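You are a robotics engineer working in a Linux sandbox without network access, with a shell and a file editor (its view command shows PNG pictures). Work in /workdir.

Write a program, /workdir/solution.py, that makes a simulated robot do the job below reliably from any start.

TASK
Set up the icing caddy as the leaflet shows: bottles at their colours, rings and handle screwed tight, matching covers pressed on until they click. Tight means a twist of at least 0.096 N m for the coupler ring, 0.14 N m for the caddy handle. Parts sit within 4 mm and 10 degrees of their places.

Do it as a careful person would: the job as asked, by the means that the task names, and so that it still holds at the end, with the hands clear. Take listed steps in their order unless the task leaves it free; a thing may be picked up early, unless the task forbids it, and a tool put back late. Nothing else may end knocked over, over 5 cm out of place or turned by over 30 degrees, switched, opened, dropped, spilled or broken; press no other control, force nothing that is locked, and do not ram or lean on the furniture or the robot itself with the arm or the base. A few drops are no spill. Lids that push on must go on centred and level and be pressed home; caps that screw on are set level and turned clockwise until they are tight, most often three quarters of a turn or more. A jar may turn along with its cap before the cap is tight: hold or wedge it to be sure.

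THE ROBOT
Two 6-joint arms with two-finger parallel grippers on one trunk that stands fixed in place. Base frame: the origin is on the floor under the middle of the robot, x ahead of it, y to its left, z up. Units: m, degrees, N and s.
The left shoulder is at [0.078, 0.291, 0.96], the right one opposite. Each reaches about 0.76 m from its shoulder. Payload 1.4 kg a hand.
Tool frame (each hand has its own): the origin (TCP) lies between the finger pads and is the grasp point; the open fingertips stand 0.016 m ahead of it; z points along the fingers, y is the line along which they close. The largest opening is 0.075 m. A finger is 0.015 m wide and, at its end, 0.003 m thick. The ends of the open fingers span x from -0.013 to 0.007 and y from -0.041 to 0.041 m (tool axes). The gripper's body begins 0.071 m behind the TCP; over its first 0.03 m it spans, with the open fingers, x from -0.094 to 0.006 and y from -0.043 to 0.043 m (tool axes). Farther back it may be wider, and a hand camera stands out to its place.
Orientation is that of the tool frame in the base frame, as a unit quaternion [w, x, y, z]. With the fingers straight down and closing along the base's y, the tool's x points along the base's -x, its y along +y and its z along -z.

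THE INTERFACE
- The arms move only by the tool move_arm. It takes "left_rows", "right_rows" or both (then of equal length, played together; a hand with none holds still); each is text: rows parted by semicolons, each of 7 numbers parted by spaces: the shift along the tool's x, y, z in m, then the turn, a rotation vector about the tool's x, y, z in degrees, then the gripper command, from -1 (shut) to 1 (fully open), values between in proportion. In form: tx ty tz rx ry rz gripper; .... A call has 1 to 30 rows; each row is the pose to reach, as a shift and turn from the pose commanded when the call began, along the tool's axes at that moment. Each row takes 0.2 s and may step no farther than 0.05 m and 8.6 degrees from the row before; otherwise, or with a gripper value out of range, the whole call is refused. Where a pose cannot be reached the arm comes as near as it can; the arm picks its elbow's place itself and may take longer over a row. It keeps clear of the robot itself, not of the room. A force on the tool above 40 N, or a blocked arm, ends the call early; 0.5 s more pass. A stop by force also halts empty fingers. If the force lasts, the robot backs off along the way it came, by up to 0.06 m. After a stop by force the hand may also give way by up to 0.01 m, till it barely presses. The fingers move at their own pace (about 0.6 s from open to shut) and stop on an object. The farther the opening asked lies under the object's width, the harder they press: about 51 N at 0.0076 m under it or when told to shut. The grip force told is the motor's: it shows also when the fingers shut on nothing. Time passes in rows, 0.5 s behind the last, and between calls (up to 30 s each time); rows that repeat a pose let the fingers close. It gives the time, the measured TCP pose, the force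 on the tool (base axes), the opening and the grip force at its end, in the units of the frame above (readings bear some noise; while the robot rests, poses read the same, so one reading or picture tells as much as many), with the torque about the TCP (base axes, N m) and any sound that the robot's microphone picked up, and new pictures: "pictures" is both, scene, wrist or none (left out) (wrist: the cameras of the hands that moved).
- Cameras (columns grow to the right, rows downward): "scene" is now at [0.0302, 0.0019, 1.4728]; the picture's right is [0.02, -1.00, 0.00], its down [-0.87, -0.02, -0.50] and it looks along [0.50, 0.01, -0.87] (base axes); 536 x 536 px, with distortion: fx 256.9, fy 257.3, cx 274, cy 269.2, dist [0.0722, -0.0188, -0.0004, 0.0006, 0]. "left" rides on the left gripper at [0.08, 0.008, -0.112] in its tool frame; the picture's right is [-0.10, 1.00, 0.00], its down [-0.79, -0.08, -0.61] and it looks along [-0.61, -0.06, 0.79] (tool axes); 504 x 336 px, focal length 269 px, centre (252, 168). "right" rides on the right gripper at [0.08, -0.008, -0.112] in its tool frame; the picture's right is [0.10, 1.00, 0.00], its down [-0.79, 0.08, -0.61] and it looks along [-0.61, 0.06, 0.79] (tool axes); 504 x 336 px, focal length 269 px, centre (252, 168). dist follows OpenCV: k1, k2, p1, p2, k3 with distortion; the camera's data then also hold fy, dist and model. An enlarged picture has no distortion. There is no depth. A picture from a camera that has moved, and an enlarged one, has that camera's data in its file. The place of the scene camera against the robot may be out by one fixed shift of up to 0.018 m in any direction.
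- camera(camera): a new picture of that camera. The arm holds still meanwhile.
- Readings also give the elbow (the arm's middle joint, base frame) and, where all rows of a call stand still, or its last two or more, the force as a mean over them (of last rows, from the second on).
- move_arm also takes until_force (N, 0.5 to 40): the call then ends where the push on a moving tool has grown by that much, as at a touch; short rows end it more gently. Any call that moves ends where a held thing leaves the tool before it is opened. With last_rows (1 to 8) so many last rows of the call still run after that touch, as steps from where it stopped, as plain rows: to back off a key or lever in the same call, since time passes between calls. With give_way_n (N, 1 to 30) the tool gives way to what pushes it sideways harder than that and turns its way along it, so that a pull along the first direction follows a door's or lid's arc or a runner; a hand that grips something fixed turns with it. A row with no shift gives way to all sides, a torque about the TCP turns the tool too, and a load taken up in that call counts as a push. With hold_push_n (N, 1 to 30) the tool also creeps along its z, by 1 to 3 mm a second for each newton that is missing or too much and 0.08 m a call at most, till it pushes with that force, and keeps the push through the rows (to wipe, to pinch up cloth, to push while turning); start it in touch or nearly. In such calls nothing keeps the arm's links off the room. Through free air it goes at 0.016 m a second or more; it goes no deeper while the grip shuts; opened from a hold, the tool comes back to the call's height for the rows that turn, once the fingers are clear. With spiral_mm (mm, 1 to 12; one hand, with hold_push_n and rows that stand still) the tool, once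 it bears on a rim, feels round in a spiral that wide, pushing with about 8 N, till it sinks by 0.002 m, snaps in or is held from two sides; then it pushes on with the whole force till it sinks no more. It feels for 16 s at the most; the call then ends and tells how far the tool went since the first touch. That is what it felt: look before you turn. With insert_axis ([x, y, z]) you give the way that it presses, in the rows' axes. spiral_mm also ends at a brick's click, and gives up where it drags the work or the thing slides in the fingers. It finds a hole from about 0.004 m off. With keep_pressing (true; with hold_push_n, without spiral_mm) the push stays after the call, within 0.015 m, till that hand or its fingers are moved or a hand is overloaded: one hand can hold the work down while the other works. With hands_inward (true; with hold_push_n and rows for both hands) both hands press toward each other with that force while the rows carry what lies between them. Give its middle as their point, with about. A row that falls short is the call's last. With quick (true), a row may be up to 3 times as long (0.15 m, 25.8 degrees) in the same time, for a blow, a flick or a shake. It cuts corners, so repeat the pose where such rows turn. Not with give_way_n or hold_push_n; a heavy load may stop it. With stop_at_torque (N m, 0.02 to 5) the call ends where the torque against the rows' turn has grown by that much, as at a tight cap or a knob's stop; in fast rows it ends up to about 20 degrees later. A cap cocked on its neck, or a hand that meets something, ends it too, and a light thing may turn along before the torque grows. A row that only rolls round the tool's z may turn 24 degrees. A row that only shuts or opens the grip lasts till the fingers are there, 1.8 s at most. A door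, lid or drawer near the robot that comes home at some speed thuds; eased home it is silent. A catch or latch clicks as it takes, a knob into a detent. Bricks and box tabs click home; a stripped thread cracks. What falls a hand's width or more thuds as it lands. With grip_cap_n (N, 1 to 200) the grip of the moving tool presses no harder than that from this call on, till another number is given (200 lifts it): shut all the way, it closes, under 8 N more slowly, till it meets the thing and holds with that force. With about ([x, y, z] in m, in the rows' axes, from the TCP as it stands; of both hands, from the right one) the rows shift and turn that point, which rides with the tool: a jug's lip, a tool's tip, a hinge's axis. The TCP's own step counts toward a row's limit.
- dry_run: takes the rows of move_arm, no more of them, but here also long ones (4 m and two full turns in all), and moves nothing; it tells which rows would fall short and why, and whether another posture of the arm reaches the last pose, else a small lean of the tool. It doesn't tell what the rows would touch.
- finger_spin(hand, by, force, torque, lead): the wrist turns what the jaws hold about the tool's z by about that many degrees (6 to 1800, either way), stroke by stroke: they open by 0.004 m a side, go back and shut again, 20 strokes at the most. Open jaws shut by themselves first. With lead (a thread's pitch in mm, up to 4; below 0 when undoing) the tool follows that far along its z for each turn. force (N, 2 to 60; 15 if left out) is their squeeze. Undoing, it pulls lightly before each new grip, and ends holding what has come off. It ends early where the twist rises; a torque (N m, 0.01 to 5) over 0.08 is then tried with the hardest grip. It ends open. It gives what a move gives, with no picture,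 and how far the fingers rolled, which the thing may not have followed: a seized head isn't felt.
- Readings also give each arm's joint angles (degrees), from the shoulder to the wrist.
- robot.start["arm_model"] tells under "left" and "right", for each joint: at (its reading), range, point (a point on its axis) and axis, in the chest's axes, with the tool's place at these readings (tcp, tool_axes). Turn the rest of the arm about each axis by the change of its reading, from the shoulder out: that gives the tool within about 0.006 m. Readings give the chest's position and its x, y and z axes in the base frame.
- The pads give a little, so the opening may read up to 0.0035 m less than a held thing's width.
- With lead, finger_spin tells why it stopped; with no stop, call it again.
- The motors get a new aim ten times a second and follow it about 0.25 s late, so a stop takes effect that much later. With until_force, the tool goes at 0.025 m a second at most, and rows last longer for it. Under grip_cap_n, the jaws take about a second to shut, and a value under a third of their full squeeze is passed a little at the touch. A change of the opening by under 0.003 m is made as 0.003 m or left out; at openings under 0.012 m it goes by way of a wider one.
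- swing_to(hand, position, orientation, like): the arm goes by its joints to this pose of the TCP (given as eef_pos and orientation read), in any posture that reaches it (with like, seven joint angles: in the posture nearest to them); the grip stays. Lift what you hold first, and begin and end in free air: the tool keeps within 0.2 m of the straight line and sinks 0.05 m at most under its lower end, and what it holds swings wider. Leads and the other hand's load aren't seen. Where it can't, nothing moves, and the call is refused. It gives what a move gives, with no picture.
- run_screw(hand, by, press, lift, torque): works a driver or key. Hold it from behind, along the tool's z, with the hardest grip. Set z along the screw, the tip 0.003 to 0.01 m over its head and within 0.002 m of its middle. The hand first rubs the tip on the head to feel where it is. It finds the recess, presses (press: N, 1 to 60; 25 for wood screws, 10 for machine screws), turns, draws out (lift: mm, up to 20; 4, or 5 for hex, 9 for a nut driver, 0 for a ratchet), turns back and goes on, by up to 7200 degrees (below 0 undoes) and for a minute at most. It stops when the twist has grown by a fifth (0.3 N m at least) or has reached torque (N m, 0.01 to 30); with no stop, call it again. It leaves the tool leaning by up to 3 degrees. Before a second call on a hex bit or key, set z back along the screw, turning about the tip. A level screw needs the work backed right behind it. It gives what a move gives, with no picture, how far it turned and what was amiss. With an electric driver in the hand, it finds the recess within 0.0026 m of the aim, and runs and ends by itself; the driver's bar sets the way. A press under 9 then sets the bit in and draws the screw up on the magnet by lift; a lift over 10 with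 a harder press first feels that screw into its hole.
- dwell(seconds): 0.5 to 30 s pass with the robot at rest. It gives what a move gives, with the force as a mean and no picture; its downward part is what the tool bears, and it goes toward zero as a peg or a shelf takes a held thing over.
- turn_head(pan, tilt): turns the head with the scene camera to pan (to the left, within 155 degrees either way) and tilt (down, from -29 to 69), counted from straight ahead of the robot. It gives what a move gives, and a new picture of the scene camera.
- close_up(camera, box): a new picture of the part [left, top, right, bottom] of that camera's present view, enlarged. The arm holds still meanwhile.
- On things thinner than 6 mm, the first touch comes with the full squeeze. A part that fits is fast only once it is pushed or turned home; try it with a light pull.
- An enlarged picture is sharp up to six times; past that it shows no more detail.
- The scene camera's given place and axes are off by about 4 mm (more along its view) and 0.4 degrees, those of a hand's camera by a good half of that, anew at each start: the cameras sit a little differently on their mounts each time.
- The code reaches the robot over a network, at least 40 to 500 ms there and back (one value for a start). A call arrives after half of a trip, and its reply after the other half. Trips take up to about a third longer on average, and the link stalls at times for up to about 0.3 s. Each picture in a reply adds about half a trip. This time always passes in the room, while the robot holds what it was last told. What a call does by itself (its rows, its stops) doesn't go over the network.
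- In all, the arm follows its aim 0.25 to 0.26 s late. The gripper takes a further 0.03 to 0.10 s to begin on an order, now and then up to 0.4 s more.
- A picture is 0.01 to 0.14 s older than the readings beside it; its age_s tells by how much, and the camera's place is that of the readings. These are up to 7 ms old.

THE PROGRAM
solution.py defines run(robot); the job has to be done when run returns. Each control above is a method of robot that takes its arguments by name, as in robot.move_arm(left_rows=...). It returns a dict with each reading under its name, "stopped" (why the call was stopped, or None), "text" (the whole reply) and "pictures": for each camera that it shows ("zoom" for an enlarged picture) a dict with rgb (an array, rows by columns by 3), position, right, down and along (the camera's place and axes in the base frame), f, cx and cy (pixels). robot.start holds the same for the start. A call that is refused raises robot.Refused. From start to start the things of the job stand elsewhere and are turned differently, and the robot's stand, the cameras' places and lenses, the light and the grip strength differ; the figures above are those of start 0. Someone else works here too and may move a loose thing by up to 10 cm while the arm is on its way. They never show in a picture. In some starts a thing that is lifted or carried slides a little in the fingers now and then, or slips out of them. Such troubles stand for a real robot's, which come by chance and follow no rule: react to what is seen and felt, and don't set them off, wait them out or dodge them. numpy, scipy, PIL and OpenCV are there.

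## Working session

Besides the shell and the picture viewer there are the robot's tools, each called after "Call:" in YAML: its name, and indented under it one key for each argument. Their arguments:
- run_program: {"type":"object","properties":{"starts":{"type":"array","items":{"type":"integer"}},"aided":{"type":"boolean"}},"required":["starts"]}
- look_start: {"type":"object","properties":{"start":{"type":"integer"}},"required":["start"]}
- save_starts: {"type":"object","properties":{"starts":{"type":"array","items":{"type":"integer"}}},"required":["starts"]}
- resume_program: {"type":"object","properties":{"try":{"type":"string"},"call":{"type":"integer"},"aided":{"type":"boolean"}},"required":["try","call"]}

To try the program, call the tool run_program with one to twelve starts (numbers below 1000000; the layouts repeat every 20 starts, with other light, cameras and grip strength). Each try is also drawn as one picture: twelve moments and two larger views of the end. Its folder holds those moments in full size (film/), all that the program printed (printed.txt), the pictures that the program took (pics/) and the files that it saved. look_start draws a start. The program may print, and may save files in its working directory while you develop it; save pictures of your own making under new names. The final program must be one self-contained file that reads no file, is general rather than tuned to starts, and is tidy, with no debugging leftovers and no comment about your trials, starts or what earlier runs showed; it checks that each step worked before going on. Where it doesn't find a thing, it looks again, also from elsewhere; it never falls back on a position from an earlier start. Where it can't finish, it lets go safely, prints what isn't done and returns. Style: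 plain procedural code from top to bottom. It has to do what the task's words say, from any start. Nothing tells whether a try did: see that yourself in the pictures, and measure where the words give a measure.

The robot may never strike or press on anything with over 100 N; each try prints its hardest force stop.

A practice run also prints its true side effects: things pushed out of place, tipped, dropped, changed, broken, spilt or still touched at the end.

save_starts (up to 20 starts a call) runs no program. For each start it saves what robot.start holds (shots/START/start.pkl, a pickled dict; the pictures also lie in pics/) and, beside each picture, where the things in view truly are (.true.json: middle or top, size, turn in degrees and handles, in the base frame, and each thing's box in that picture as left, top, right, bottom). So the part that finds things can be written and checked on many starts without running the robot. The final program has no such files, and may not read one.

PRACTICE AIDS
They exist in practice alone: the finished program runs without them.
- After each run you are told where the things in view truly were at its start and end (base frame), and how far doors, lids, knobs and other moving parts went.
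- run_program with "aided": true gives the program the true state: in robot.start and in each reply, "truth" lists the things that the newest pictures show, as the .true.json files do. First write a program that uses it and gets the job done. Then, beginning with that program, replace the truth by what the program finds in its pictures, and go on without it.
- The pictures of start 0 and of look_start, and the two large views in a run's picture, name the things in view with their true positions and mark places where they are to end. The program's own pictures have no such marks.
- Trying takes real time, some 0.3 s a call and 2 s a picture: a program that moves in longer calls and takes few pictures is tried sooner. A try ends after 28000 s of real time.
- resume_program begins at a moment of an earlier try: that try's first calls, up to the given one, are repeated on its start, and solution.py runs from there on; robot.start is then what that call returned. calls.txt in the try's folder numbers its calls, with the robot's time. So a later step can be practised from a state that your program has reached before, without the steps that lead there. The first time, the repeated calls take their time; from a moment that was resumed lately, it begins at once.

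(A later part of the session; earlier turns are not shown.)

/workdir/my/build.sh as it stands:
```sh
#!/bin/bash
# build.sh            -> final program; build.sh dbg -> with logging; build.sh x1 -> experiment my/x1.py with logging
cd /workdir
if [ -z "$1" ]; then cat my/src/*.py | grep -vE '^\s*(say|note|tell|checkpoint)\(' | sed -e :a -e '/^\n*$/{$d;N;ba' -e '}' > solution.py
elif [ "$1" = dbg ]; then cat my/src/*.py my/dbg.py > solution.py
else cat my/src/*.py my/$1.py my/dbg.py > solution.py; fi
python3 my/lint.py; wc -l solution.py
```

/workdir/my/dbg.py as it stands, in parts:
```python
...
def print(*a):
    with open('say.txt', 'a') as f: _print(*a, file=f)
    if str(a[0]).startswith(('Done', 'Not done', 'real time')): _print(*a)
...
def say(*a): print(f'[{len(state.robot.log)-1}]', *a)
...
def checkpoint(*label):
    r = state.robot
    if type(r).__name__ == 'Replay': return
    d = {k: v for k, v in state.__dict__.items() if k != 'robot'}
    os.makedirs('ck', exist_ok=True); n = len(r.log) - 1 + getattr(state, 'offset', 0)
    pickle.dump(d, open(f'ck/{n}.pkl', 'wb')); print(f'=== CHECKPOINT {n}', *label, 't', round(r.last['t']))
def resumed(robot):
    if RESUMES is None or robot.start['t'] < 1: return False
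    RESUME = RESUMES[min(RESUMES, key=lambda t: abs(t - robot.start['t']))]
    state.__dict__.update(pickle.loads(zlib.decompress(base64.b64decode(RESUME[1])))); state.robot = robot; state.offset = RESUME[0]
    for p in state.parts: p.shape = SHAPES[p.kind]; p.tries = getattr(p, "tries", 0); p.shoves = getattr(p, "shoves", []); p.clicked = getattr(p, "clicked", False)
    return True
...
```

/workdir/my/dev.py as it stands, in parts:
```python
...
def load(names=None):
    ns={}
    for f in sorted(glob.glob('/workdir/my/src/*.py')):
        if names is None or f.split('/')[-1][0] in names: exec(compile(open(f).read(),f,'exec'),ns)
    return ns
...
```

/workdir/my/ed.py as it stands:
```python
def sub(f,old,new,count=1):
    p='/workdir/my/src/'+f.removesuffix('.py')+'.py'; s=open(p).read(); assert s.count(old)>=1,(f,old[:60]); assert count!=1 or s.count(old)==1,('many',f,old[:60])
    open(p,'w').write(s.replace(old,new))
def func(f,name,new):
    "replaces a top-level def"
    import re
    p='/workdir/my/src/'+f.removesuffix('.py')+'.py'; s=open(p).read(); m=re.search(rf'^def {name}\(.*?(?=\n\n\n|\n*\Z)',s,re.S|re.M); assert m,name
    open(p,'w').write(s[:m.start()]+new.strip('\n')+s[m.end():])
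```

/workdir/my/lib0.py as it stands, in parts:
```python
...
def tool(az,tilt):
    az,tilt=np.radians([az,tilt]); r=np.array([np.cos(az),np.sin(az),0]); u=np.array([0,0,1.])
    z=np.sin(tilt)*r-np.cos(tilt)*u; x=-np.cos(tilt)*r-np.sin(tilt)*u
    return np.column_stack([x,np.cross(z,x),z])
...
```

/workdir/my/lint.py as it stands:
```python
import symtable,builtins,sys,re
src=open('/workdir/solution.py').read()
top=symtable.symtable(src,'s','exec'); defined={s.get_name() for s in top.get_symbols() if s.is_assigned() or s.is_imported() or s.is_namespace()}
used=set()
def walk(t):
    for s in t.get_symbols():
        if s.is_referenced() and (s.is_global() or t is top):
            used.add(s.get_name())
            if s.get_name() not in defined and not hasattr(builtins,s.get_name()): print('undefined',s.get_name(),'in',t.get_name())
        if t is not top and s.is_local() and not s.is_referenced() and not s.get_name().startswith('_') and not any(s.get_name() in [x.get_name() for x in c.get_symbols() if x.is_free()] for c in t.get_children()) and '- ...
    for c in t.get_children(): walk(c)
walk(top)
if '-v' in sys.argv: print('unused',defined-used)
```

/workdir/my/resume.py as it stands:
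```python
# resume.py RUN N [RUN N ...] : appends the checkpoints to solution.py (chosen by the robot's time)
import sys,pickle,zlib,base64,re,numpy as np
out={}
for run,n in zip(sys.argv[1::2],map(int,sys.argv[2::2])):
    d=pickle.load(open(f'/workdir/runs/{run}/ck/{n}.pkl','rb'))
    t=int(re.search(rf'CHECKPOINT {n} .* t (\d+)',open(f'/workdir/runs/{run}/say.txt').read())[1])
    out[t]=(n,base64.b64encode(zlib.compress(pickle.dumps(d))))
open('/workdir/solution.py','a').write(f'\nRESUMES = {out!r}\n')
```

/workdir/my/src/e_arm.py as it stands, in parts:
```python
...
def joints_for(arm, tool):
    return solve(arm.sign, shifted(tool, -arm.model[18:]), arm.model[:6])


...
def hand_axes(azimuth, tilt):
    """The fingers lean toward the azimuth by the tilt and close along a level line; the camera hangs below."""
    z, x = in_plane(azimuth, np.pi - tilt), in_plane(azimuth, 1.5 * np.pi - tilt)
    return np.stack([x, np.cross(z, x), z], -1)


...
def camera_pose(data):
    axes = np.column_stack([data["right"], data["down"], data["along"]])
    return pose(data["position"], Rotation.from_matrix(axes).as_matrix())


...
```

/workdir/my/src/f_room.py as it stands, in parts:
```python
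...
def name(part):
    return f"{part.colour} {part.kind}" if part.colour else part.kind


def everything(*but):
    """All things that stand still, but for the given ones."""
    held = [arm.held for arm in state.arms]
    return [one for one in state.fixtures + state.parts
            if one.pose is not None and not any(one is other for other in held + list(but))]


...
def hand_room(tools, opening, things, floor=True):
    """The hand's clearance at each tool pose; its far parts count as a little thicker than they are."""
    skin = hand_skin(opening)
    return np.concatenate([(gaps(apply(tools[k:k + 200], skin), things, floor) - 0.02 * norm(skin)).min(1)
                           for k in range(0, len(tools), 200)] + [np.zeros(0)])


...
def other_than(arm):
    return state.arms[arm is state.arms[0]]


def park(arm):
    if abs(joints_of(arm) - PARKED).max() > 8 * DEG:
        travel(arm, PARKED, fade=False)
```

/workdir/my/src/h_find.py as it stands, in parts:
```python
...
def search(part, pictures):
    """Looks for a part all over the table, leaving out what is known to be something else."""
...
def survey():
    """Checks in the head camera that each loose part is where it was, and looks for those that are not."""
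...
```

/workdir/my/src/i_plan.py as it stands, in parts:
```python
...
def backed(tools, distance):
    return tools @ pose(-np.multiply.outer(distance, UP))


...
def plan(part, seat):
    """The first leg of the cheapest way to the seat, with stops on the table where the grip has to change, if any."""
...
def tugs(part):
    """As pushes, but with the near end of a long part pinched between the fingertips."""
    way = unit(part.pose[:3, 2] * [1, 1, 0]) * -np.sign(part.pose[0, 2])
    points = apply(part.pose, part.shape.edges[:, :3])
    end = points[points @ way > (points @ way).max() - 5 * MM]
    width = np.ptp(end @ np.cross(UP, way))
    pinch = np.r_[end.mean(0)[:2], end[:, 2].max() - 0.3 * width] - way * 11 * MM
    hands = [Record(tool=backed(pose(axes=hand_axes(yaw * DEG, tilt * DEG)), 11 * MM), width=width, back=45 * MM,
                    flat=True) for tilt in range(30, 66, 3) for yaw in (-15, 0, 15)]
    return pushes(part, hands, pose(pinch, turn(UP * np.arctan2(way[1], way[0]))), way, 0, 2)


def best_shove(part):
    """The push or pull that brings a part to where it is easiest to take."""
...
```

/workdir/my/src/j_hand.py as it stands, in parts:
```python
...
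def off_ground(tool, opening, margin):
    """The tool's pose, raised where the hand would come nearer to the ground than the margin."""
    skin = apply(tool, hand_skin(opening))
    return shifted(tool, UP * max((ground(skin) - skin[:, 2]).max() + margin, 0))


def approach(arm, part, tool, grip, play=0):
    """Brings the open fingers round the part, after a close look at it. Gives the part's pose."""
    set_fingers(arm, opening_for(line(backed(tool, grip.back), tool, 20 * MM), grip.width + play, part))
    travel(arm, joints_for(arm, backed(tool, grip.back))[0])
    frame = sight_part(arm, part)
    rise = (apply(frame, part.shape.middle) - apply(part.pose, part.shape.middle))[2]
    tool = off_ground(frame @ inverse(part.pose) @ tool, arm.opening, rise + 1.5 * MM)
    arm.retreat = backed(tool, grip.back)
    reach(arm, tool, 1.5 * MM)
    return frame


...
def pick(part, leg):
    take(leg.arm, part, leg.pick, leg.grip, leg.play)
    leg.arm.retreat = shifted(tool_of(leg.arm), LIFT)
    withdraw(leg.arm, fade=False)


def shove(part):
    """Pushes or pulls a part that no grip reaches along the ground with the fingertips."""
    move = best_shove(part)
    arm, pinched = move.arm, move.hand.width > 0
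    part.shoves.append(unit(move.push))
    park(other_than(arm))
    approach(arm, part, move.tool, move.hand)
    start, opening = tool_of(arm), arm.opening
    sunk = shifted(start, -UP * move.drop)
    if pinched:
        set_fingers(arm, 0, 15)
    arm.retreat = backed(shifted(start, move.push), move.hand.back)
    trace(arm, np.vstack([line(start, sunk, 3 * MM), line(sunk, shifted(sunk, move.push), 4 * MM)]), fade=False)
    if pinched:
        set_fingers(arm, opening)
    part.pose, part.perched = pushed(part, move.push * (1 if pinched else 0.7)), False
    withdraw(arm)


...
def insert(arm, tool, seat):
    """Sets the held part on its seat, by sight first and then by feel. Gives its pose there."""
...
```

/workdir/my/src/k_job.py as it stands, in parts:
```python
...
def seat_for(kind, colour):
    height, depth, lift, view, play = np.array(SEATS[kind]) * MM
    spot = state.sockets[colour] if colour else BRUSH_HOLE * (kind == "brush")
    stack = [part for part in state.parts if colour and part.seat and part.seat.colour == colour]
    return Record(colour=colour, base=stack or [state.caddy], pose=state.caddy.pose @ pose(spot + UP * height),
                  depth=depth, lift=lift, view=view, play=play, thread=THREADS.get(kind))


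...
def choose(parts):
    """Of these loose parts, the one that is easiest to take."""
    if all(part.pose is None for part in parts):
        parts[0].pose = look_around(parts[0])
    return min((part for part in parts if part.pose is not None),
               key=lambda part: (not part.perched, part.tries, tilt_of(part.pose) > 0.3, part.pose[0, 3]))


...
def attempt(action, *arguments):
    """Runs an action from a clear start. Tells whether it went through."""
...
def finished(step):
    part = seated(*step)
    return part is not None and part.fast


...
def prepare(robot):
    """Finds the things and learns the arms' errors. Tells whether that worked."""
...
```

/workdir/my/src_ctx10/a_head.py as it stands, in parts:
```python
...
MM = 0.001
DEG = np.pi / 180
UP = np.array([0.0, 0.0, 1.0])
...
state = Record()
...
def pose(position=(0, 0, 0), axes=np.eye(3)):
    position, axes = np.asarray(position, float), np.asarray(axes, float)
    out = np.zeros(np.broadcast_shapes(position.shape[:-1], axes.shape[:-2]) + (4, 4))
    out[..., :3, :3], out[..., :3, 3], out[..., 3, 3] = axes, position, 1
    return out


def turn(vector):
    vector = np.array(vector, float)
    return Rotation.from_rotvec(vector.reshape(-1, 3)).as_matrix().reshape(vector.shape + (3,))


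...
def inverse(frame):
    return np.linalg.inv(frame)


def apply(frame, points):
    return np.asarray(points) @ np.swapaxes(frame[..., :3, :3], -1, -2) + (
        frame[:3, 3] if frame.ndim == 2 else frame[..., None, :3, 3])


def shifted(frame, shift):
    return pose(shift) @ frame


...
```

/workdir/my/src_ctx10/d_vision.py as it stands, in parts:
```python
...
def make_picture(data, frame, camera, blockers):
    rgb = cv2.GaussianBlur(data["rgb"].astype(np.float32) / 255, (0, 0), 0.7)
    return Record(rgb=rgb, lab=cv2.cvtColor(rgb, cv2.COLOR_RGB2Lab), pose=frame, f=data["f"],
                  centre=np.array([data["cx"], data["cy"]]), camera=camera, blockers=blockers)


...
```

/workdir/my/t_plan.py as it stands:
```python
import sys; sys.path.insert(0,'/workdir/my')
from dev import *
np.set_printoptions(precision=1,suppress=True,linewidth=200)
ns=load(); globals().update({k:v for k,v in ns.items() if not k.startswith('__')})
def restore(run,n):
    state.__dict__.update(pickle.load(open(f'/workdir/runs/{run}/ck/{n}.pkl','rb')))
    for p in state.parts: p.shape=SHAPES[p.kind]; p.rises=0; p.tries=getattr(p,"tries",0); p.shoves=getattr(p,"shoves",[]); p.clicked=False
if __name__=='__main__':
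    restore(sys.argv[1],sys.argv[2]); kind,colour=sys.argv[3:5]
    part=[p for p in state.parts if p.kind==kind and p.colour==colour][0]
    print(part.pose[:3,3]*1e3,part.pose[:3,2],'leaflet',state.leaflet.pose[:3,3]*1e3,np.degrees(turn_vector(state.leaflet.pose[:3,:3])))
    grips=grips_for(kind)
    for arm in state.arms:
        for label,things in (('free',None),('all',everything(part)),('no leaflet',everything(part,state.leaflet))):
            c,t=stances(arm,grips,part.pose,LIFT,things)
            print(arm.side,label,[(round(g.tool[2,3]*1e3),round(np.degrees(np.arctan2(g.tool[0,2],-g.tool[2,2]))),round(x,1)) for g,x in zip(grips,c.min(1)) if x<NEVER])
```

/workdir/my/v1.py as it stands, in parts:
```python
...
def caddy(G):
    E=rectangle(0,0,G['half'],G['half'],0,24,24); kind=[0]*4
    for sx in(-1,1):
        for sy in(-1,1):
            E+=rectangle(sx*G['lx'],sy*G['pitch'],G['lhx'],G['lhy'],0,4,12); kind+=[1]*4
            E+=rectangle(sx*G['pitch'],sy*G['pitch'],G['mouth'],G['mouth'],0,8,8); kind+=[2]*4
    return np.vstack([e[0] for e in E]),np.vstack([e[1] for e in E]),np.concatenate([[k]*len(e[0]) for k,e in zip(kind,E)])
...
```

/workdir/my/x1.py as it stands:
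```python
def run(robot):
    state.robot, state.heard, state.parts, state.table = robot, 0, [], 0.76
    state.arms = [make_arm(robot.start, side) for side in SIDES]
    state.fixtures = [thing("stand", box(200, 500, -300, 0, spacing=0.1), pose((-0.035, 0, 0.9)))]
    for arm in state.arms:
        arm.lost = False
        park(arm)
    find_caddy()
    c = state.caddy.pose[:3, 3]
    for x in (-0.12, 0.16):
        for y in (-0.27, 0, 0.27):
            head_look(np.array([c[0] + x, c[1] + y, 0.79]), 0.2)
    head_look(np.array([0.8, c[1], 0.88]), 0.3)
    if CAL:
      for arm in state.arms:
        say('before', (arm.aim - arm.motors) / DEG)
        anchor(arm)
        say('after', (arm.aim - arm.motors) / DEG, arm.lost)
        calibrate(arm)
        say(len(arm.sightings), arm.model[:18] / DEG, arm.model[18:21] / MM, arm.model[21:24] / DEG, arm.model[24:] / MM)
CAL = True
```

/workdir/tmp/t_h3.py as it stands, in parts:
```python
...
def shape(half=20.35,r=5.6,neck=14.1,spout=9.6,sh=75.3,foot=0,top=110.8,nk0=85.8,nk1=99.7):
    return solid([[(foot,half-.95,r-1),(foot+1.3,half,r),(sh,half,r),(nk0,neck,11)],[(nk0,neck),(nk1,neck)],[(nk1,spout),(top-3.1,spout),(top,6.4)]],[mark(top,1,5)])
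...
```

```bash
cd /workdir && cat > tmp/e4.py <<'E'
import sys; sys.path.insert(0,'/workdir/my')
from ed import *
sub('j_hand','''def approach(arm, part, tool, grip, play=0):''','''def drawn_in(arm, tool):
    """The tool's pose, drawn toward the robot by up to 15 mm where the arm would be at full stretch."""
    tools = shifted(tool, np.outer(range(16), [-MM, 0, 0]))
    return tools[(joints_for(arm, shifted(tools, arm.trim))[1] > 2 * DEG).argmax()] if tool[0, 3] > 0.65 else tool


def approach(arm, part, tool, grip, play=0):''')
sub('j_hand','''    tool = off_ground(frame @ inverse(part.pose) @ tool, arm.opening, rise + 1.5 * MM)
''','''    tool = drawn_in(arm, off_ground(frame @ inverse(part.pose) @ tool, arm.opening, rise + 1.5 * MM))
''')
sub('j_hand','''    sunk = shifted(start, -UP * move.drop)
''','''    sunk = drawn_in(arm, shifted(start, -UP * move.drop))
''')
E
python3 tmp/e4.py; cat > tmp/t_tug.py <<'E'
import sys; sys.path.insert(0,'/workdir/my')
from t_plan import *
ns['say']=lambda *a: print(*a); ns['note']=lambda *a: None
run='033_start43'; restore(run,112); L=pickle.load(open(f'/workdir/runs/{run}/log.pkl','rb'))
def pic(i):
    d=dict(L[i][2]['pictures']['zoom']); d['rgb']=cv2.imdecode(d['rgb'],1)
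    return make_picture(d,state.head_error@camera_pose(d),'scene',[])
print([(i,L[i][0],L[i][1].get('box')) for i in range(113,127)])
part=[p for p in state.parts if name(p)=='yellow bottle'][0]
f=search(part,[pic(i) for i in range(121,127) if L[i][0]=='close_up']+[pic(i) for i in range(116,121)][:0]); print(f.mark,f.pose[:3,3]*1e3,f.pose[:3,2]*100,state.caddy.pose[:3,3]*1e3)
seen={}
for i in range(116,127): seen[tuple(L[i][1]['box'])]=i
f=search(part,[pic(i) for i in seen.values()]); print(f.mark,f.pose[:3,3]*1e3,f.pose[:3,2]*100)
P=f.pose
for dx in (-30,0,10,20,30):
    part.pose=shifted(P,[dx*MM,0,0]); t=time.time(); print(dx,apply(part.pose,part.shape.middle)*1e3,plan(part,seat_for('bottle','yellow')) is not None)
    try: m=best_shove(part); print('   tilt',round(np.degrees(np.arccos(-m.tool[2,2]))),'roll',round(np.degrees(np.arcsin(m.tool[2,1]))),m.tool[:3,3]*1e3,round(time.time()-t,1))
    except Trouble as e: print(e)
E
python3 tmp/t_tug.py
```

```text
[(113, 'move_arm', None), (114, 'move_arm', None), (115, 'close_up', [234, 229, 324, 319]), (116, 'close_up', [120, 237, 261, 377]), (117, 'close_up', [224, 184, 333, 293]), (118, 'close_up', [294, 181, 408, 295]), (119, 'close_up', [297, 236, 439, 378]), (120, 'close_up', [213, 241, 346, 374]), (121, 'close_up', [297, 236, 439, 378]), (122, 'close_up', [213, 241, 346, 374]), (123, 'close_up', [120, 237, 261, 377]), (124, 'close_up', [294, 181, 408, 295]), (125, 'close_up', [224, 184, 333, 293]), (126, 'close_up', [149, 182, 262, 295])]
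0.5855068070394335 [751.8 254.6 780.6] [100.    0.2   1. ] [488.4 -17.6 804.2]
0.5855068070394335 [751.8 254.6 780.6] [100.    0.2   1. ]
PLAN yellow bottle left 140 14.1 2 [ 4. 74. 44. 10. 91.  5.] [ 65.  70.  51.  10.  71. -17.]
-30 [777.2 254.7 781.2] True
SHOVE yellow bottle [(7.7, 'left', [-75.0, -0.0], 0, 41), (8.4, 'left', [-50.0, -0.0], 0, 41), (12.3, 'left', [-25.0, -0.0], 0, 41), (12.4, 'left', [-41.0, 72.0], 28, -10)]
   tilt 54 roll 0 [725.6 252.3 795.4] 8.1
0 [807.2 254.7 781.2] False
SHOVE yellow bottle [(26.9, 'left', [-0.0, -43.0], 0, -10), (27.8, 'left', [-0.0, -68.0], 0, -10), (28.4, 'left', [22.0, -37.0], 0, -10), (29.3, 'left', [37.0, -22.0], 0, -10)]
   tilt 65 roll -52 [792.7 293.4 784.7] 2.9
10 [817.2 254.7 781.2] False
SHOVE yellow bottle [(30.2, 'left', [22.0, -37.0], 0, -10), (31.5, 'left', [37.0, 21.0], 0, -10), (31.7, 'left', [37.0, -22.0], 0, -10), (32.6, 'left', [-0.0, -33.0], 28, -10)]
   tilt 65 roll 52 [771.9 312.8 784.7] 2.1
20 [827.2 254.7 781.2] False
SHOVE yellow bottle [(33.4, 'left', [37.0, 21.0], 0, -10), (33.4, 'left', [37.0, -22.0], 0, -10), (34.9, 'left', [43.0, 0.0], 0, -10), (35.9, 'left', [17.0, -29.0], 28, -10)]
   tilt 65 roll 52 [749.1 224.1 784.7] 1.3
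30 [837.2 254.7 781.2] False
SHOVE yellow bottle [(35.2, 'left', [37.0, -22.0], 0, -10), (36.5, 'left', [43.0, 0.0], 0, -10), (39.1, 'left', [29.0, -17.0], 28, -10), (39.2, 'left', [29.0, 16.0], 28, -10)]
   tilt 65 roll 52 [757.5 296.4 784.7] 1.0
```

```bash
cd /workdir && cat >> tmp/t_tug.py <<'E'
E
cat > tmp/t_tug2.py <<'E'
import sys; sys.path.insert(0,'/workdir/my')
from t_plan import *
run='033_start43'; restore(run,112)
part=[p for p in state.parts if name(p)=='yellow bottle'][0]; part.pose=pose([0.7518,0.2546,0.7806],turn([0,np.pi/2,0]))
arm=state.arms[0]; print(arm.model[:6]/DEG,arm.model[18:]*1e3,state.table,state.tray.pose[:3,3])
for h in (28,32):
  for roll in (0,15,25,35):
    row=[]
    for tilt in range(48,70,3):
        T=backed(pose([0.76,0.2546,state.table+h*MM],hand_axes(0,tilt*DEG)@turn(UP*roll*DEG)),11*MM)
        room=hand_room(np.array([T,shifted(T,[-0.05,0,0]),backed(T,0.045)]),0.052,everything(part)).min()
        xs=np.arange(-40,40); ok=joints_for(arm,shifted(T,np.outer(xs,[MM,0,0])))[1]>3*DEG
        row.append(f'{tilt}:{room*1e3:.0f}/{760+xs[ok].max() if ok.any() else 0}')
    print(h,roll,*row)
E
python3 tmp/t_tug2.py
```

```text
[-0.  -0.5  0.1 -3.3 -0.5  3.2] [-0.8  8.8  5.4] 0.7599258372996462 [ 0.5 -0.   0.8]
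28 0 48:2/745 51:-5/756 54:-11/766 57:-8/775 60:-11/784 63:-11/792 66:-19/799 69:-28/799
28 15 48:3/745 51:-4/756 54:-10/766 57:-8/775 60:-10/783 63:-12/791 66:-21/798 69:-30/799
28 25 48:2/746 51:-5/756 54:-12/766 57:-9/775 60:-10/784 63:-9/792 66:-18/798 69:-27/799
28 35 48:4/748 51:-1/758 54:-6/768 57:-6/777 60:-12/785 63:-10/792 66:-13/799 69:-21/799
32 0 48:6/745 51:-1/756 54:-10/766 57:-8/775 60:-11/784 63:-9/792 66:-15/799 69:-24/799
32 15 48:6/745 51:-0/755 54:-9/766 57:-11/775 60:-10/784 63:-11/792 66:-17/799 69:-26/799
32 25 48:4/746 51:-1/756 54:-10/766 57:-9/775 60:-10/784 63:-10/792 66:-14/799 69:-23/799
32 35 48:6/748 51:3/758 54:-5/768 57:-6/777 60:-10/785 63:-9/792 66:-11/799 69:-17/799
```

```bash
cd /workdir && cat >> tmp/t_tug2.py <<'E'
for tilt in (51,54,57,60):
    T=backed(pose([0.765,0.2546,state.table+29*MM],hand_axes(0,tilt*DEG)),11*MM)
    for lab,W in (('at',T),('end',shifted(T,[-0.05,0,0])),('back',backed(T,0.045))):
        print(tilt,lab,[(name(o),round(r*1e3)) for o in everything(part) if (r:=hand_room(W[None],0.052,[o],False)[0])<0.006], round(hand_room(W[None],0.052,[])[0]*1e3))
print([(name(o),(o.pose[:2,3]*1e3).round().tolist()) for o in everything(part) if o.pose[1,3]>0.1])
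E
python3 tmp/t_tug2.py | tail -13
```

```text
51 at [] 20
51 end [('holder', -4)] 20
51 back [] 26
54 at [] 18
54 end [('holder', -11)] 18
54 back [] 26
57 at [('tray', -3)] 9
57 end [('tray', -3), ('holder', -9)] 9
57 back [('holder', 2)] 26
60 at [('tray', -8)] 0
60 end [('tray', -8), ('holder', -9)] 0
60 back [('holder', -10)] 22
[('holder', [544.0, 283.0]), ('peg', [439.0, 283.0]), ('red bottle', [439.0, 132.0]), ('blue bottle', [439.0, 212.0]), ('handle', [439.0, 282.0])]
```

```bash
cd /workdir && python3 - <<'E'
import sys; sys.path.insert(0,'/workdir/my')
from ed import *
sub('i_plan','end[:, 2].max() - 0.3 * width] - way * 11 * MM','end[:, 2].max() - 0.17 * width] - way * 8 * MM')
sub('i_plan','for tilt in range(30, 66, 3) for yaw','for tilt in range(30, 66, 2) for yaw')
E
python3 tmp/t_tug.py | tail -16 | cut -c1-170
```

```text
PLAN yellow bottle left 140 14.1 2 [ 4. 74. 44. 10. 91.  5.] [ 65.  70.  51.  10.  71. -17.]
-30 [777.2 254.7 781.2] True
SHOVE yellow bottle [(7.5, 'left', [-75.0, -0.0], 0, 41), (8.2, 'left', [-50.0, -0.0], 0, 41), (12.2, 'left', [-25.0, -0.0], 0, 41), (12.4, 'left', [-41.0, 72.0], 28, -10
   tilt 54 roll 0 [722.6 252.3 800.8] 7.9
0 [807.2 254.7 781.2] False
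SHOVE yellow bottle [(9.4, 'left', [-75.0, -0.0], 0, 41), (13.5, 'left', [-50.0, -0.0], 0, 41), (17.7, 'left', [-25.0, -0.0], 0, 41), (26.9, 'left', [-0.0, -43.0], 0, -10
   tilt 56 roll 0 [752.4 252.2 800.5] 3.0
10 [817.2 254.7 781.2] False
SHOVE yellow bottle [(25.9, 'left', [-25.0, -0.0], 0, 41), (30.2, 'left', [22.0, -37.0], 0, -10), (31.5, 'left', [37.0, 21.0], 0, -10), (31.7, 'left', [37.0, -22.0], 0, -
   tilt 56 roll 0 [762.1 254.6 800.5] 2.2
20 [827.2 254.7 781.2] False
SHOVE yellow bottle [(33.4, 'left', [37.0, 21.0], 0, -10), (33.4, 'left', [37.0, -22.0], 0, -10), (34.9, 'left', [43.0, 0.0], 0, -10), (35.9, 'left', [17.0, -29.0], 28, -
   tilt 65 roll 52 [749.1 224.1 784.7] 1.4
30 [837.2 254.7 781.2] False
SHOVE yellow bottle [(35.2, 'left', [37.0, -22.0], 0, -10), (36.5, 'left', [43.0, 0.0], 0, -10), (39.1, 'left', [29.0, -17.0], 28, -10), (39.2, 'left', [29.0, 16.0], 28, 
   tilt 65 roll 52 [757.5 296.4 784.7] 1.0
```

```bash
cd /workdir && cat > my/x30.py <<'E'


def fetch_far():
    survey()
    part = next(p for p in state.parts if name(p) == "red cover")
    choose([part])
    say("   AT", (apply(part.pose, part.shape.middle) / MM).round(), [(t['centre'], t['yaw'], t['tilt']) for t in state.robot.truth or [] if t['name'] == 'red tip cover'])
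    leg = plan(part, seat_for("cover", "red"))
    if leg is None:
        return shove(part)
    park(other_than(leg.arm))
    part.failed.append((leg.arm.side, leg.grip.tool))
    pick(part, leg)
    state.got = True


def experiment(robot):
    if resumed(robot):
        for _ in range(6):
            if not finished(("bottle", "yellow")):
                attempt(bring, "bottle", "yellow")
        print("Done" if finished(("bottle", "yellow")) else "Not done")
        return
    prepare(robot)
    state.got = False
    for _ in range(9):
        if not state.got:
            checkpoint("cover", "red")
            attempt(fetch_far)
    print("Done" if state.got else "Not done")
E
my/build.sh x30 && python3 my/resume.py 033_start43 112
```

```text
2190 solution.py
```

Call:
resume_program:
  try: "033_start43"
  call: 112
  aided: true

```text
start 43: the program ran to its end; ended at 532 s after 115 calls; force stops 0; side effects: none; picture: runs/034_start43/film.png
truly, at the start (base frame, m): red icing bottle middle [0.425, 0.13, 0.821], turned -90.0 degrees; icing tip middle [0.415, -0.15, 0.785], turned -90.0 degrees; yellow icing bottle middle [0.731, 0.248, 0.774], turned 153.0 degrees; icing tip middle [0.392, -0.282, 0.785], turned 8.0 degrees; green icing bottle middle [0.67, 0.073, 0.796], turned 77.0 degrees; icing tip middle [0.343, -0.263, 0.773], turned 157.0 degrees; blue icing bottle middle [0.425, 0.21, 0.821], turned -90.0 degrees; icing tip middle [0.324, -0.196, 0.773], turned 178.0 degrees; coupler ring middle [0.485, -0.15, 0.774], turned -90.0 degrees; red tip cover middle [0.575, -0.272, 0.781], turned 92.0 degrees; coupler ring middle [0.501, -0.207, 0.774], turned -24.0 degrees; yellow tip cover middle [0.663, -0.096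, 0.77], turned -53.0 degrees; coupler ring middle [0.46, -0.268, 0.774], turned -17.0 degrees; green tip cover middle [0.555, -0.33, 0.786], turned -90.0 degrees; coupler ring middle [0.485, -0.33, 0.774], turned -90.0 degrees; blue tip cover middle [0.6, -0.191, 0.781], turned -78.0 degrees
truly, at the end (base frame, m): red icing bottle middle [0.425, 0.13, 0.821], turned -90.0 degrees; icing tip middle [0.415, -0.15, 0.785], turned -90.0 degrees; yellow icing bottle middle [0.516, -0.063, 0.829], turned 0.0 degrees; icing tip middle [0.392, -0.282, 0.785], turned 8.0 degrees; green icing bottle middle [0.671, 0.073, 0.795], turned 76.0 degrees; icing tip middle [0.343, -0.263, 0.773], turned 157.0 degrees; blue icing bottle middle [0.425, 0.21, 0.821], turned -90.0 degrees; icing tip middle [0.324, -0.196, 0.773], turned 178.0 degrees; tip brush middle [0.407, -0.02, 0.828], turned -106.0 degrees; coupler ring middle [0.485, -0.15, 0.774], turned -90.0 degrees; red tip cover middle [0.575, -0.272, 0.781], turned 92.0 degrees; coupler ring middle [0.501, -0.207, 0.774], turned -24.0 degrees; yellow tip cover middle [0.663, -0.096, 0.77], turned -53.0 degrees; coupler ring middle [0.46, -0.268, 0.774], turned -17.0 degrees; green tip cover middle [0.555, -0.33, 0.786], turned -90.0 degrees; blue tip cover middle [0.6, -0.191, 0.781], turned -78.0 degrees
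Done
real time 324 robot 299 calls 116 sim 532.0
```

```bash
cd /workdir && grep -vE "caddy|reach " runs/034_start43/say.txt | cut -c1-170 | head -40
```

```text
[14] search yellow bottle 0.6 (array([0.75, 0.25, 0.78]), np.float64(89.0))
[14] SHOVE yellow bottle [(9.4, 'left', [-75.0, -0.0], 0, 41), (13.5, 'left', [-50.0, -0.0], 0, 41), (17.7, 'left', [-25.0, -0.0], 0, 41), (26.9, 'left', [-0.0, -43.0], 0
[18]   part yellow bottle 0.66 161 [-6.91  1.94 -1.32] [3.58 1.8  1.86]
Setback: something is in the way of the left hand.
[31] SHOVE yellow bottle [(11.5, 'left', [-75.0, -0.0], 0, 41), (15.5, 'left', [-50.0, -0.0], 0, 41), (19.7, 'left', [-25.0, -0.0], 0, 41), (27.0, 'left', [-0.0, -43.0], 
[35]   part yellow bottle 0.65 164 [-7.    0.86 -0.71] [3.48 1.65 1.72]
[48] check yellow bottle 0.25 0.79
[58] search yellow bottle 0.67 (array([0.67, 0.25, 0.78]), np.float64(89.0))
[58] PLAN yellow bottle left 140 12.1 2 [ 6. 64. 63.  1. 98. 10.] [ 66.  78.  35.  18.  72. -16.]
[62]   part yellow bottle 0.67 138 [-6.53  1.67 -0.54] [2.2  2.34 0.52]
[65]   width 39.4 41.0
[70]   held 0.67 123 [-0.73 -0.32  3.08] [-0.37 -0.85 -0.03]
[74]   put [ 0.94 -2.5   8.14]
[85] check yellow bottle 0.26 0.81
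[94] search yellow bottle 0.26 (array([ 0.29, -0.29,  0.78]), np.float64(88.0))
[94] PLAN yellow bottle right 50 3.6 1 [-42.  39. 123.  45.  62.  41.] [ 33.  35. 106.  -7. 115.  23.]
[98]   part yellow bottle 0.67 199 [ 0.61  1.16 -0.04] [ 1.03  0.27 -0.16]
[100]   width 39.4 41.0
[104]   held 0.69 141 [-0.79 -0.02  2.31] [ 0.14 -0.26  0.2 ]
[104]   seat 0.66 152 [ 0.45 -0.81 -0.4 ]
[107]   held 0.7 142 [-0.18  0.02  0.22] [-0.01  0.93  0.11]
[107]   seat 0.67 150 [-0.48  1.17 -0.73]
[111]   lower 18.5 0 [ 1.04  0.71 18.53]
[112]   lower 0.0 1.5 [ 0.49 -0.35 -0.24]
[115]   seat 0.69 154 [-0.52  0.29 -0.88]
[115]   sits right 0.72 142 [-0.15 -0.43  0.56] 1.2
[115]    TRUTH [([0.516, -0.063, 0.829], 0.0, 0)] believed [530. -60. 835.]
Done
real time 324 robot 299 calls 116 sim 532.0
```

Call:
run_program:
  starts: [75,95,115,135,155,175]
  aided: true

```text
start 75: the program ran to its end; ended at 358 s after 190 calls; force stops 0; side effects: none; picture: runs/035_start75/film.png
truly, at the start (base frame, m): red icing bottle middle [0.425, 0.13, 0.821], turned -90.0 degrees; icing tip middle [0.355, -0.067, 0.773], turned -166.0 degrees; yellow icing bottle middle [0.53, 0.21, 0.821], turned -90.0 degrees; icing tip middle [0.653, -0.065, 0.773], turned -50.0 degrees; green icing bottle middle [0.53, 0.13, 0.821], turned -90.0 degrees; icing tip middle [0.382, -0.228, 0.785], turned -43.0 degrees; blue icing bottle middle [0.425, 0.21, 0.821], turned -90.0 degrees; icing tip middle [0.607, -0.196, 0.785], turned 121.0 degrees; tip brush middle [0.53, 0.28, 0.82], turned -90.0 degrees; coupler ring middle [0.485, -0.15, 0.774], turned -90.0 degrees; red tip cover middle [0.78, -0.277, 0.77], turned 167.0 degrees; coupler ring middle [0.485, -0.21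, 0.774], turned -90.0 degrees; yellow tip cover middle [0.555, -0.15, 0.786], turned -90.0 degrees; coupler ring middle [0.485, -0.27, 0.774], turned -90.0 degrees; green tip cover middle [0.558, -0.292, 0.781], turned 166.0 degrees; coupler ring middle [0.485, -0.33, 0.774], turned -90.0 degrees
truly, at the end (base frame, m): red icing bottle middle [0.425, 0.13, 0.821], turned -90.0 degrees; icing tip middle [0.355, -0.067, 0.773], turned -166.0 degrees; yellow icing bottle middle [0.53, 0.21, 0.821], turned -90.0 degrees; icing tip middle [0.653, -0.065, 0.773], turned -50.0 degrees; green icing bottle middle [0.53, 0.13, 0.821], turned -90.0 degrees; icing tip middle [0.382, -0.228, 0.785], turned -43.0 degrees; blue icing bottle middle [0.425, 0.21, 0.821], turned -90.0 degrees; icing tip middle [0.606, -0.196, 0.785], turned 120.0 degrees; tip brush middle [0.53, 0.28, 0.82], turned -90.0 degrees; coupler ring middle [0.485, -0.15, 0.774], turned -90.0 degrees; red tip cover middle [0.827, -0.276, 0.77], turned -35.0 degrees; coupler ring middle [0.485, -0.21, 0.774], turned -90.0 degrees; yellow tip cover middle [0.555, -0.15, 0.786], turned -90.0 degrees; coupler ring middle [0.485, -0.27, 0.774], turned -90.0 degrees; green tip cover middle [0.558, -0.292, 0.781], turned 166.0 degrees; coupler ring middle [0.485, -0.33, 0.774], turned -90.0 degrees
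Not done
real time 637 robot 396 calls 191 sim 342.4

start 95: the program ran to its end; ended at 433 s after 167 calls; force stops 0; side effects: icing cover red is still touched; picture: runs/035_start95/film.png
truly, at the start (base frame, m): red icing bottle middle [0.425, 0.13, 0.821], turned -90.0 degrees; icing tip middle [0.355, -0.067, 0.773], turned -166.0 degrees; yellow icing bottle middle [0.53, 0.21, 0.821], turned -90.0 degrees; icing tip middle [0.653, -0.065, 0.773], turned -50.0 degrees; green icing bottle middle [0.53, 0.13, 0.821], turned -90.0 degrees; icing tip middle [0.382, -0.228, 0.785], turned -43.0 degrees; blue icing bottle middle [0.425, 0.21, 0.821], turned -90.0 degrees; icing tip middle [0.607, -0.196, 0.785], turned 121.0 degrees; coupler ring middle [0.485, -0.15, 0.774], turned -90.0 degrees; red tip cover middle [0.78, -0.277, 0.77], turned 167.0 degrees; coupler ring middle [0.485, -0.21, 0.774], turned -90.0 degrees; yellow tip cover middle [0.555, -0.15, 0.786], turned -90.0 degrees; coupler ring middle [0.485, -0.27, 0.774], turned -90.0 degrees; green tip cover middle [0.558, -0.292, 0.781], turned 166.0 degrees; coupler ring middle [0.485, -0.33, 0.774], turned -90.0 degrees; blue tip cover middle [0.535, -0.235, 0.781], turned -104.0 degrees
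truly, at the end (base frame, m): red icing bottle middle [0.425, 0.13, 0.821], turned -90.0 degrees; icing tip middle [0.355, -0.067, 0.773], turned -166.0 degrees; yellow icing bottle middle [0.53, 0.21, 0.821], turned -90.0 degrees; icing tip middle [0.653, -0.065, 0.773], turned -50.0 degrees; green icing bottle middle [0.53, 0.13, 0.821], turned -90.0 degrees; icing tip middle [0.382, -0.228, 0.785], turned -43.0 degrees; blue icing bottle middle [0.425, 0.21, 0.821], turned -90.0 degrees; icing tip middle [0.607, -0.196, 0.785], turned 121.0 degrees; tip brush middle [0.53, 0.28, 0.82], turned -90.0 degrees; coupler ring middle [0.485, -0.15, 0.774], turned -90.0 degrees; red tip cover middle [0.646, -0.264, 0.799], turned 180.0 degrees; coupler ring middle [0.485, -0.21, 0.774], turned -90.0 degrees; yellow tip cover middle [0.555, -0.15, 0.786], turned -90.0 degrees; coupler ring middle [0.485, -0.27, 0.774], turned -90.0 degrees; green tip cover middle [0.558, -0.292, 0.781], turned 166.0 degrees; coupler ring middle [0.485, -0.33, 0.774], turned -90.0 degrees
Done
real time 684 robot 408 calls 168 sim 432.9

start 115: the program ran to its end; ended at 405 s after 165 calls; force stops 0; side effects: icing cover red is still touched; picture: runs/035_start115/film.png
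truly, at the start (base frame, m): red icing bottle middle [0.425, 0.13, 0.821], turned -90.0 degrees; icing tip middle [0.355, -0.067, 0.773], turned -166.0 degrees; yellow icing bottle middle [0.53, 0.21, 0.821], turned -90.0 degrees; icing tip middle [0.653, -0.065, 0.773], turned -50.0 degrees; green icing bottle middle [0.53, 0.13, 0.821], turned -90.0 degrees; icing tip middle [0.382, -0.228, 0.785], turned -43.0 degrees; blue icing bottle middle [0.425, 0.21, 0.821], turned -90.0 degrees; icing tip middle [0.607, -0.196, 0.785], turned 121.0 degrees; coupler ring middle [0.485, -0.15, 0.774], turned -90.0 degrees; red tip cover middle [0.78, -0.277, 0.77], turned 167.0 degrees; coupler ring middle [0.485, -0.21, 0.774], turned -90.0 degrees; yellow tip cover middle [0.555, -0.15, 0.786], turned -90.0 degrees; coupler ring middle [0.485, -0.27, 0.774], turned -90.0 degrees; green tip cover middle [0.558, -0.292, 0.781], turned 166.0 degrees; coupler ring middle [0.485, -0.33, 0.774], turned -90.0 degrees; blue tip cover middle [0.535, -0.235, 0.781], turned -104.0 degrees
truly, at the end (base frame, m): red icing bottle middle [0.425, 0.13, 0.821], turned -90.0 degrees; icing tip middle [0.355, -0.067, 0.773], turned -166.0 degrees; yellow icing bottle middle [0.53, 0.21, 0.821], turned -90.0 degrees; icing tip middle [0.653, -0.065, 0.773], turned -50.0 degrees; green icing bottle middle [0.53, 0.13, 0.821], turned -90.0 degrees; icing tip middle [0.382, -0.228, 0.785], turned -43.0 degrees; blue icing bottle middle [0.425, 0.21, 0.821], turned -90.0 degrees; icing tip middle [0.607, -0.196, 0.785], turned 121.0 degrees; tip brush middle [0.53, 0.28, 0.82], turned -90.0 degrees; coupler ring middle [0.485, -0.15, 0.774], turned -90.0 degrees; red tip cover middle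 [0.651, -0.26, 0.802], turned 178.0 degrees; coupler ring middle [0.485, -0.21, 0.774], turned -90.0 degrees; yellow tip cover middle [0.555, -0.15, 0.786], turned -90.0 degrees; coupler ring middle [0.485, -0.27, 0.774], turned -90.0 degrees; green tip cover middle [0.558, -0.292, 0.781], turned 166.0 degrees; coupler ring middle [0.485, -0.33, 0.774], turned -90.0 degrees
Done
real time 647 robot 390 calls 166 sim 405.3

start 135: the program ran to its end; ended at 397 s after 138 calls; force stops 0; side effects: icing cover red is still touched; picture: runs/035_start135/film.png
truly, at the start (base frame, m): red icing bottle middle [0.425, 0.13, 0.821], turned -90.0 degrees; icing tip middle [0.355, -0.067, 0.773], turned -166.0 degrees; yellow icing bottle middle [0.53, 0.21, 0.821], turned -90.0 degrees; icing tip middle [0.653, -0.065, 0.773], turned -50.0 degrees; green icing bottle middle [0.53, 0.13, 0.821], turned -90.0 degrees; icing tip middle [0.382, -0.228, 0.785], turned -43.0 degrees; blue icing bottle middle [0.425, 0.21, 0.821], turned -90.0 degrees; icing tip middle [0.607, -0.196, 0.785], turned 121.0 degrees; coupler ring middle [0.485, -0.15, 0.774], turned -90.0 degrees; red tip cover middle [0.78, -0.277, 0.77], turned 167.0 degrees; coupler ring middle [0.485, -0.21, 0.774], turned -90.0 degrees; yellow tip cover middle [0.555, -0.15, 0.786], turned -90.0 degrees; coupler ring middle [0.485, -0.27, 0.774], turned -90.0 degrees; green tip cover middle [0.558, -0.292, 0.781], turned 166.0 degrees; coupler ring middle [0.485, -0.33, 0.774], turned -90.0 degrees; blue tip cover middle [0.535, -0.235, 0.781], turned -104.0 degrees
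truly, at the end (base frame, m): red icing bottle middle [0.425, 0.13, 0.821], turned -90.0 degrees; icing tip middle [0.355, -0.067, 0.773], turned -166.0 degrees; yellow icing bottle middle [0.53, 0.21, 0.821], turned -90.0 degrees; icing tip middle [0.653, -0.065, 0.773], turned -50.0 degrees; green icing bottle middle [0.53, 0.13, 0.821], turned -90.0 degrees; icing tip middle [0.382, -0.228, 0.785], turned -43.0 degrees; blue icing bottle middle [0.425, 0.21, 0.821], turned -90.0 degrees; icing tip middle [0.607, -0.196, 0.785], turned 121.0 degrees; tip brush middle [0.53, 0.28, 0.82], turned -90.0 degrees; coupler ring middle [0.485, -0.15, 0.774], turned -90.0 degrees; red tip cover middle [0.667, -0.27, 0.8], turned -33.0 degrees; coupler ring middle [0.485, -0.21, 0.774], turned -90.0 degrees; yellow tip cover middle [0.555, -0.15, 0.786], turned -90.0 degrees; coupler ring middle [0.485, -0.27, 0.774], turned -90.0 degrees; green tip cover middle [0.558, -0.292, 0.781], turned 166.0 degrees; coupler ring middle [0.485, -0.33, 0.774], turned -90.0 degrees
Done
real time 640 robot 376 calls 139 sim 397.1

start 155: the program ran to its end; ended at 451 s after 168 calls; force stops 0; side effects: icing cover red is still touched; picture: runs/035_start155/film.png
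truly, at the start (base frame, m): red icing bottle middle [0.425, 0.13, 0.821], turned -90.0 degrees; icing tip middle [0.355, -0.067, 0.773], turned -166.0 degrees; yellow icing bottle middle [0.53, 0.21, 0.821], turned -90.0 degrees; icing tip middle [0.653, -0.065, 0.773], turned -50.0 degrees; green icing bottle middle [0.53, 0.13, 0.821], turned -90.0 degrees; icing tip middle [0.382, -0.228, 0.785], turned -43.0 degrees; blue icing bottle middle [0.425, 0.21, 0.821], turned -90.0 degrees; icing tip middle [0.607, -0.196, 0.785], turned 121.0 degrees; tip brush middle [0.53, 0.28, 0.82], turned -90.0 degrees; coupler ring middle [0.485, -0.15, 0.774], turned -90.0 degrees; red tip cover middle [0.78, -0.277, 0.77], turned 167.0 degrees; coupler ring middle [0.485, -0.21, 0.774], turned -90.0 degrees; yellow tip cover middle [0.555, -0.15, 0.786], turned -90.0 degrees; coupler ring middle [0.485, -0.27, 0.774], turned -90.0 degrees; green tip cover middle [0.558, -0.292, 0.781], turned 166.0 degrees; coupler ring middle [0.485, -0.33, 0.774], turned -90.0 degrees
truly, at the end (base frame, m): red icing bottle middle [0.425, 0.13, 0.821], turned -90.0 degrees; icing tip middle [0.355, -0.067, 0.773], turned -166.0 degrees; yellow icing bottle middle [0.53, 0.21, 0.821], turned -90.0 degrees; icing tip middle [0.653, -0.065, 0.773], turned -50.0 degrees; green icing bottle middle [0.53, 0.13, 0.821], turned -90.0 degrees; icing tip middle [0.382, -0.228, 0.785], turned -43.0 degrees; blue icing bottle middle [0.425, 0.21, 0.821], turned -90.0 degrees; icing tip middle [0.607, -0.196, 0.785], turned 121.0 degrees; tip brush middle [0.53, 0.28, 0.82], turned -90.0 degrees; coupler ring middle [0.485, -0.15, 0.774], turned -90.0 degrees; red tip cover middle [0.632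, -0.256, 0.798], turned 180.0 degrees; coupler ring middle [0.485, -0.21, 0.774], turned -90.0 degrees; yellow tip cover middle [0.555, -0.15, 0.786], turned -90.0 degrees; coupler ring middle [0.485, -0.27, 0.774], turned -90.0 degrees; green tip cover middle [0.558, -0.292, 0.782], turned -91.0 degrees; coupler ring middle [0.485, -0.33, 0.774], turned -90.0 degrees
Done
real time 694 robot 419 calls 169 sim 450.6

start 175: the program ran to its end; ended at 360 s after 143 calls; force stops 0; side effects: icing cover red is still touched; picture: runs/035_start175/film.png
truly, at the start (base frame, m): red icing bottle middle [0.425, 0.13, 0.821], turned -90.0 degrees; icing tip middle [0.355, -0.067, 0.773], turned -166.0 degrees; yellow icing bottle middle [0.53, 0.21, 0.821], turned -90.0 degrees; icing tip middle [0.653, -0.065, 0.773], turned -50.0 degrees; green icing bottle middle [0.53, 0.13, 0.821], turned -90.0 degrees; icing tip middle [0.382, -0.228, 0.785], turned -43.0 degrees; blue icing bottle middle [0.425, 0.21, 0.821], turned -90.0 degrees; icing tip middle [0.607, -0.196, 0.785], turned 121.0 degrees; coupler ring middle [0.485, -0.15, 0.774], turned -90.0 degrees; red tip cover middle [0.78, -0.277, 0.77], turned 167.0 degrees; coupler ring middle [0.485, -0.21, 0.774], turned -90.0 degrees; yellow tip cover middle [0.555, -0.15, 0.786], turned -90.0 degrees; coupler ring middle [0.485, -0.27, 0.774], turned -90.0 degrees; green tip cover middle [0.558, -0.292, 0.781], turned 166.0 degrees; coupler ring middle [0.485, -0.33, 0.774], turned -90.0 degrees; blue tip cover middle [0.535, -0.235, 0.781], turned -104.0 degrees
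truly, at the end (base frame, m): red icing bottle middle [0.425, 0.13, 0.821], turned -90.0 degrees; icing tip middle [0.355, -0.067, 0.773], turned -166.0 degrees; yellow icing bottle middle [0.53, 0.21, 0.821], turned -90.0 degrees; icing tip middle [0.653, -0.065, 0.773], turned -50.0 degrees; green icing bottle middle [0.53, 0.13, 0.821], turned -90.0 degrees; icing tip middle [0.382, -0.228, 0.785], turned -43.0 degrees; blue icing bottle middle [0.425, 0.21, 0.821], turned -90.0 degrees; icing tip middle [0.607, -0.196, 0.785], turned 121.0 degrees; tip brush middle [0.53, 0.28, 0.82], turned -90.0 degrees; coupler ring middle [0.485, -0.15, 0.774], turned -90.0 degrees; red tip cover middle [0.665, -0.266, 0.801], turned -180.0 degrees; coupler ring middle [0.485, -0.21, 0.774], turned -90.0 degrees; yellow tip cover middle [0.555, -0.15, 0.786], turned -90.0 degrees; coupler ring middle [0.485, -0.27, 0.774], turned -90.0 degrees; green tip cover middle [0.558, -0.292, 0.781], turned 166.0 degrees; coupler ring middle [0.485, -0.33, 0.774], turned -90.0 degrees
Done
real time 594 robot 349 calls 144 sim 359.7
```

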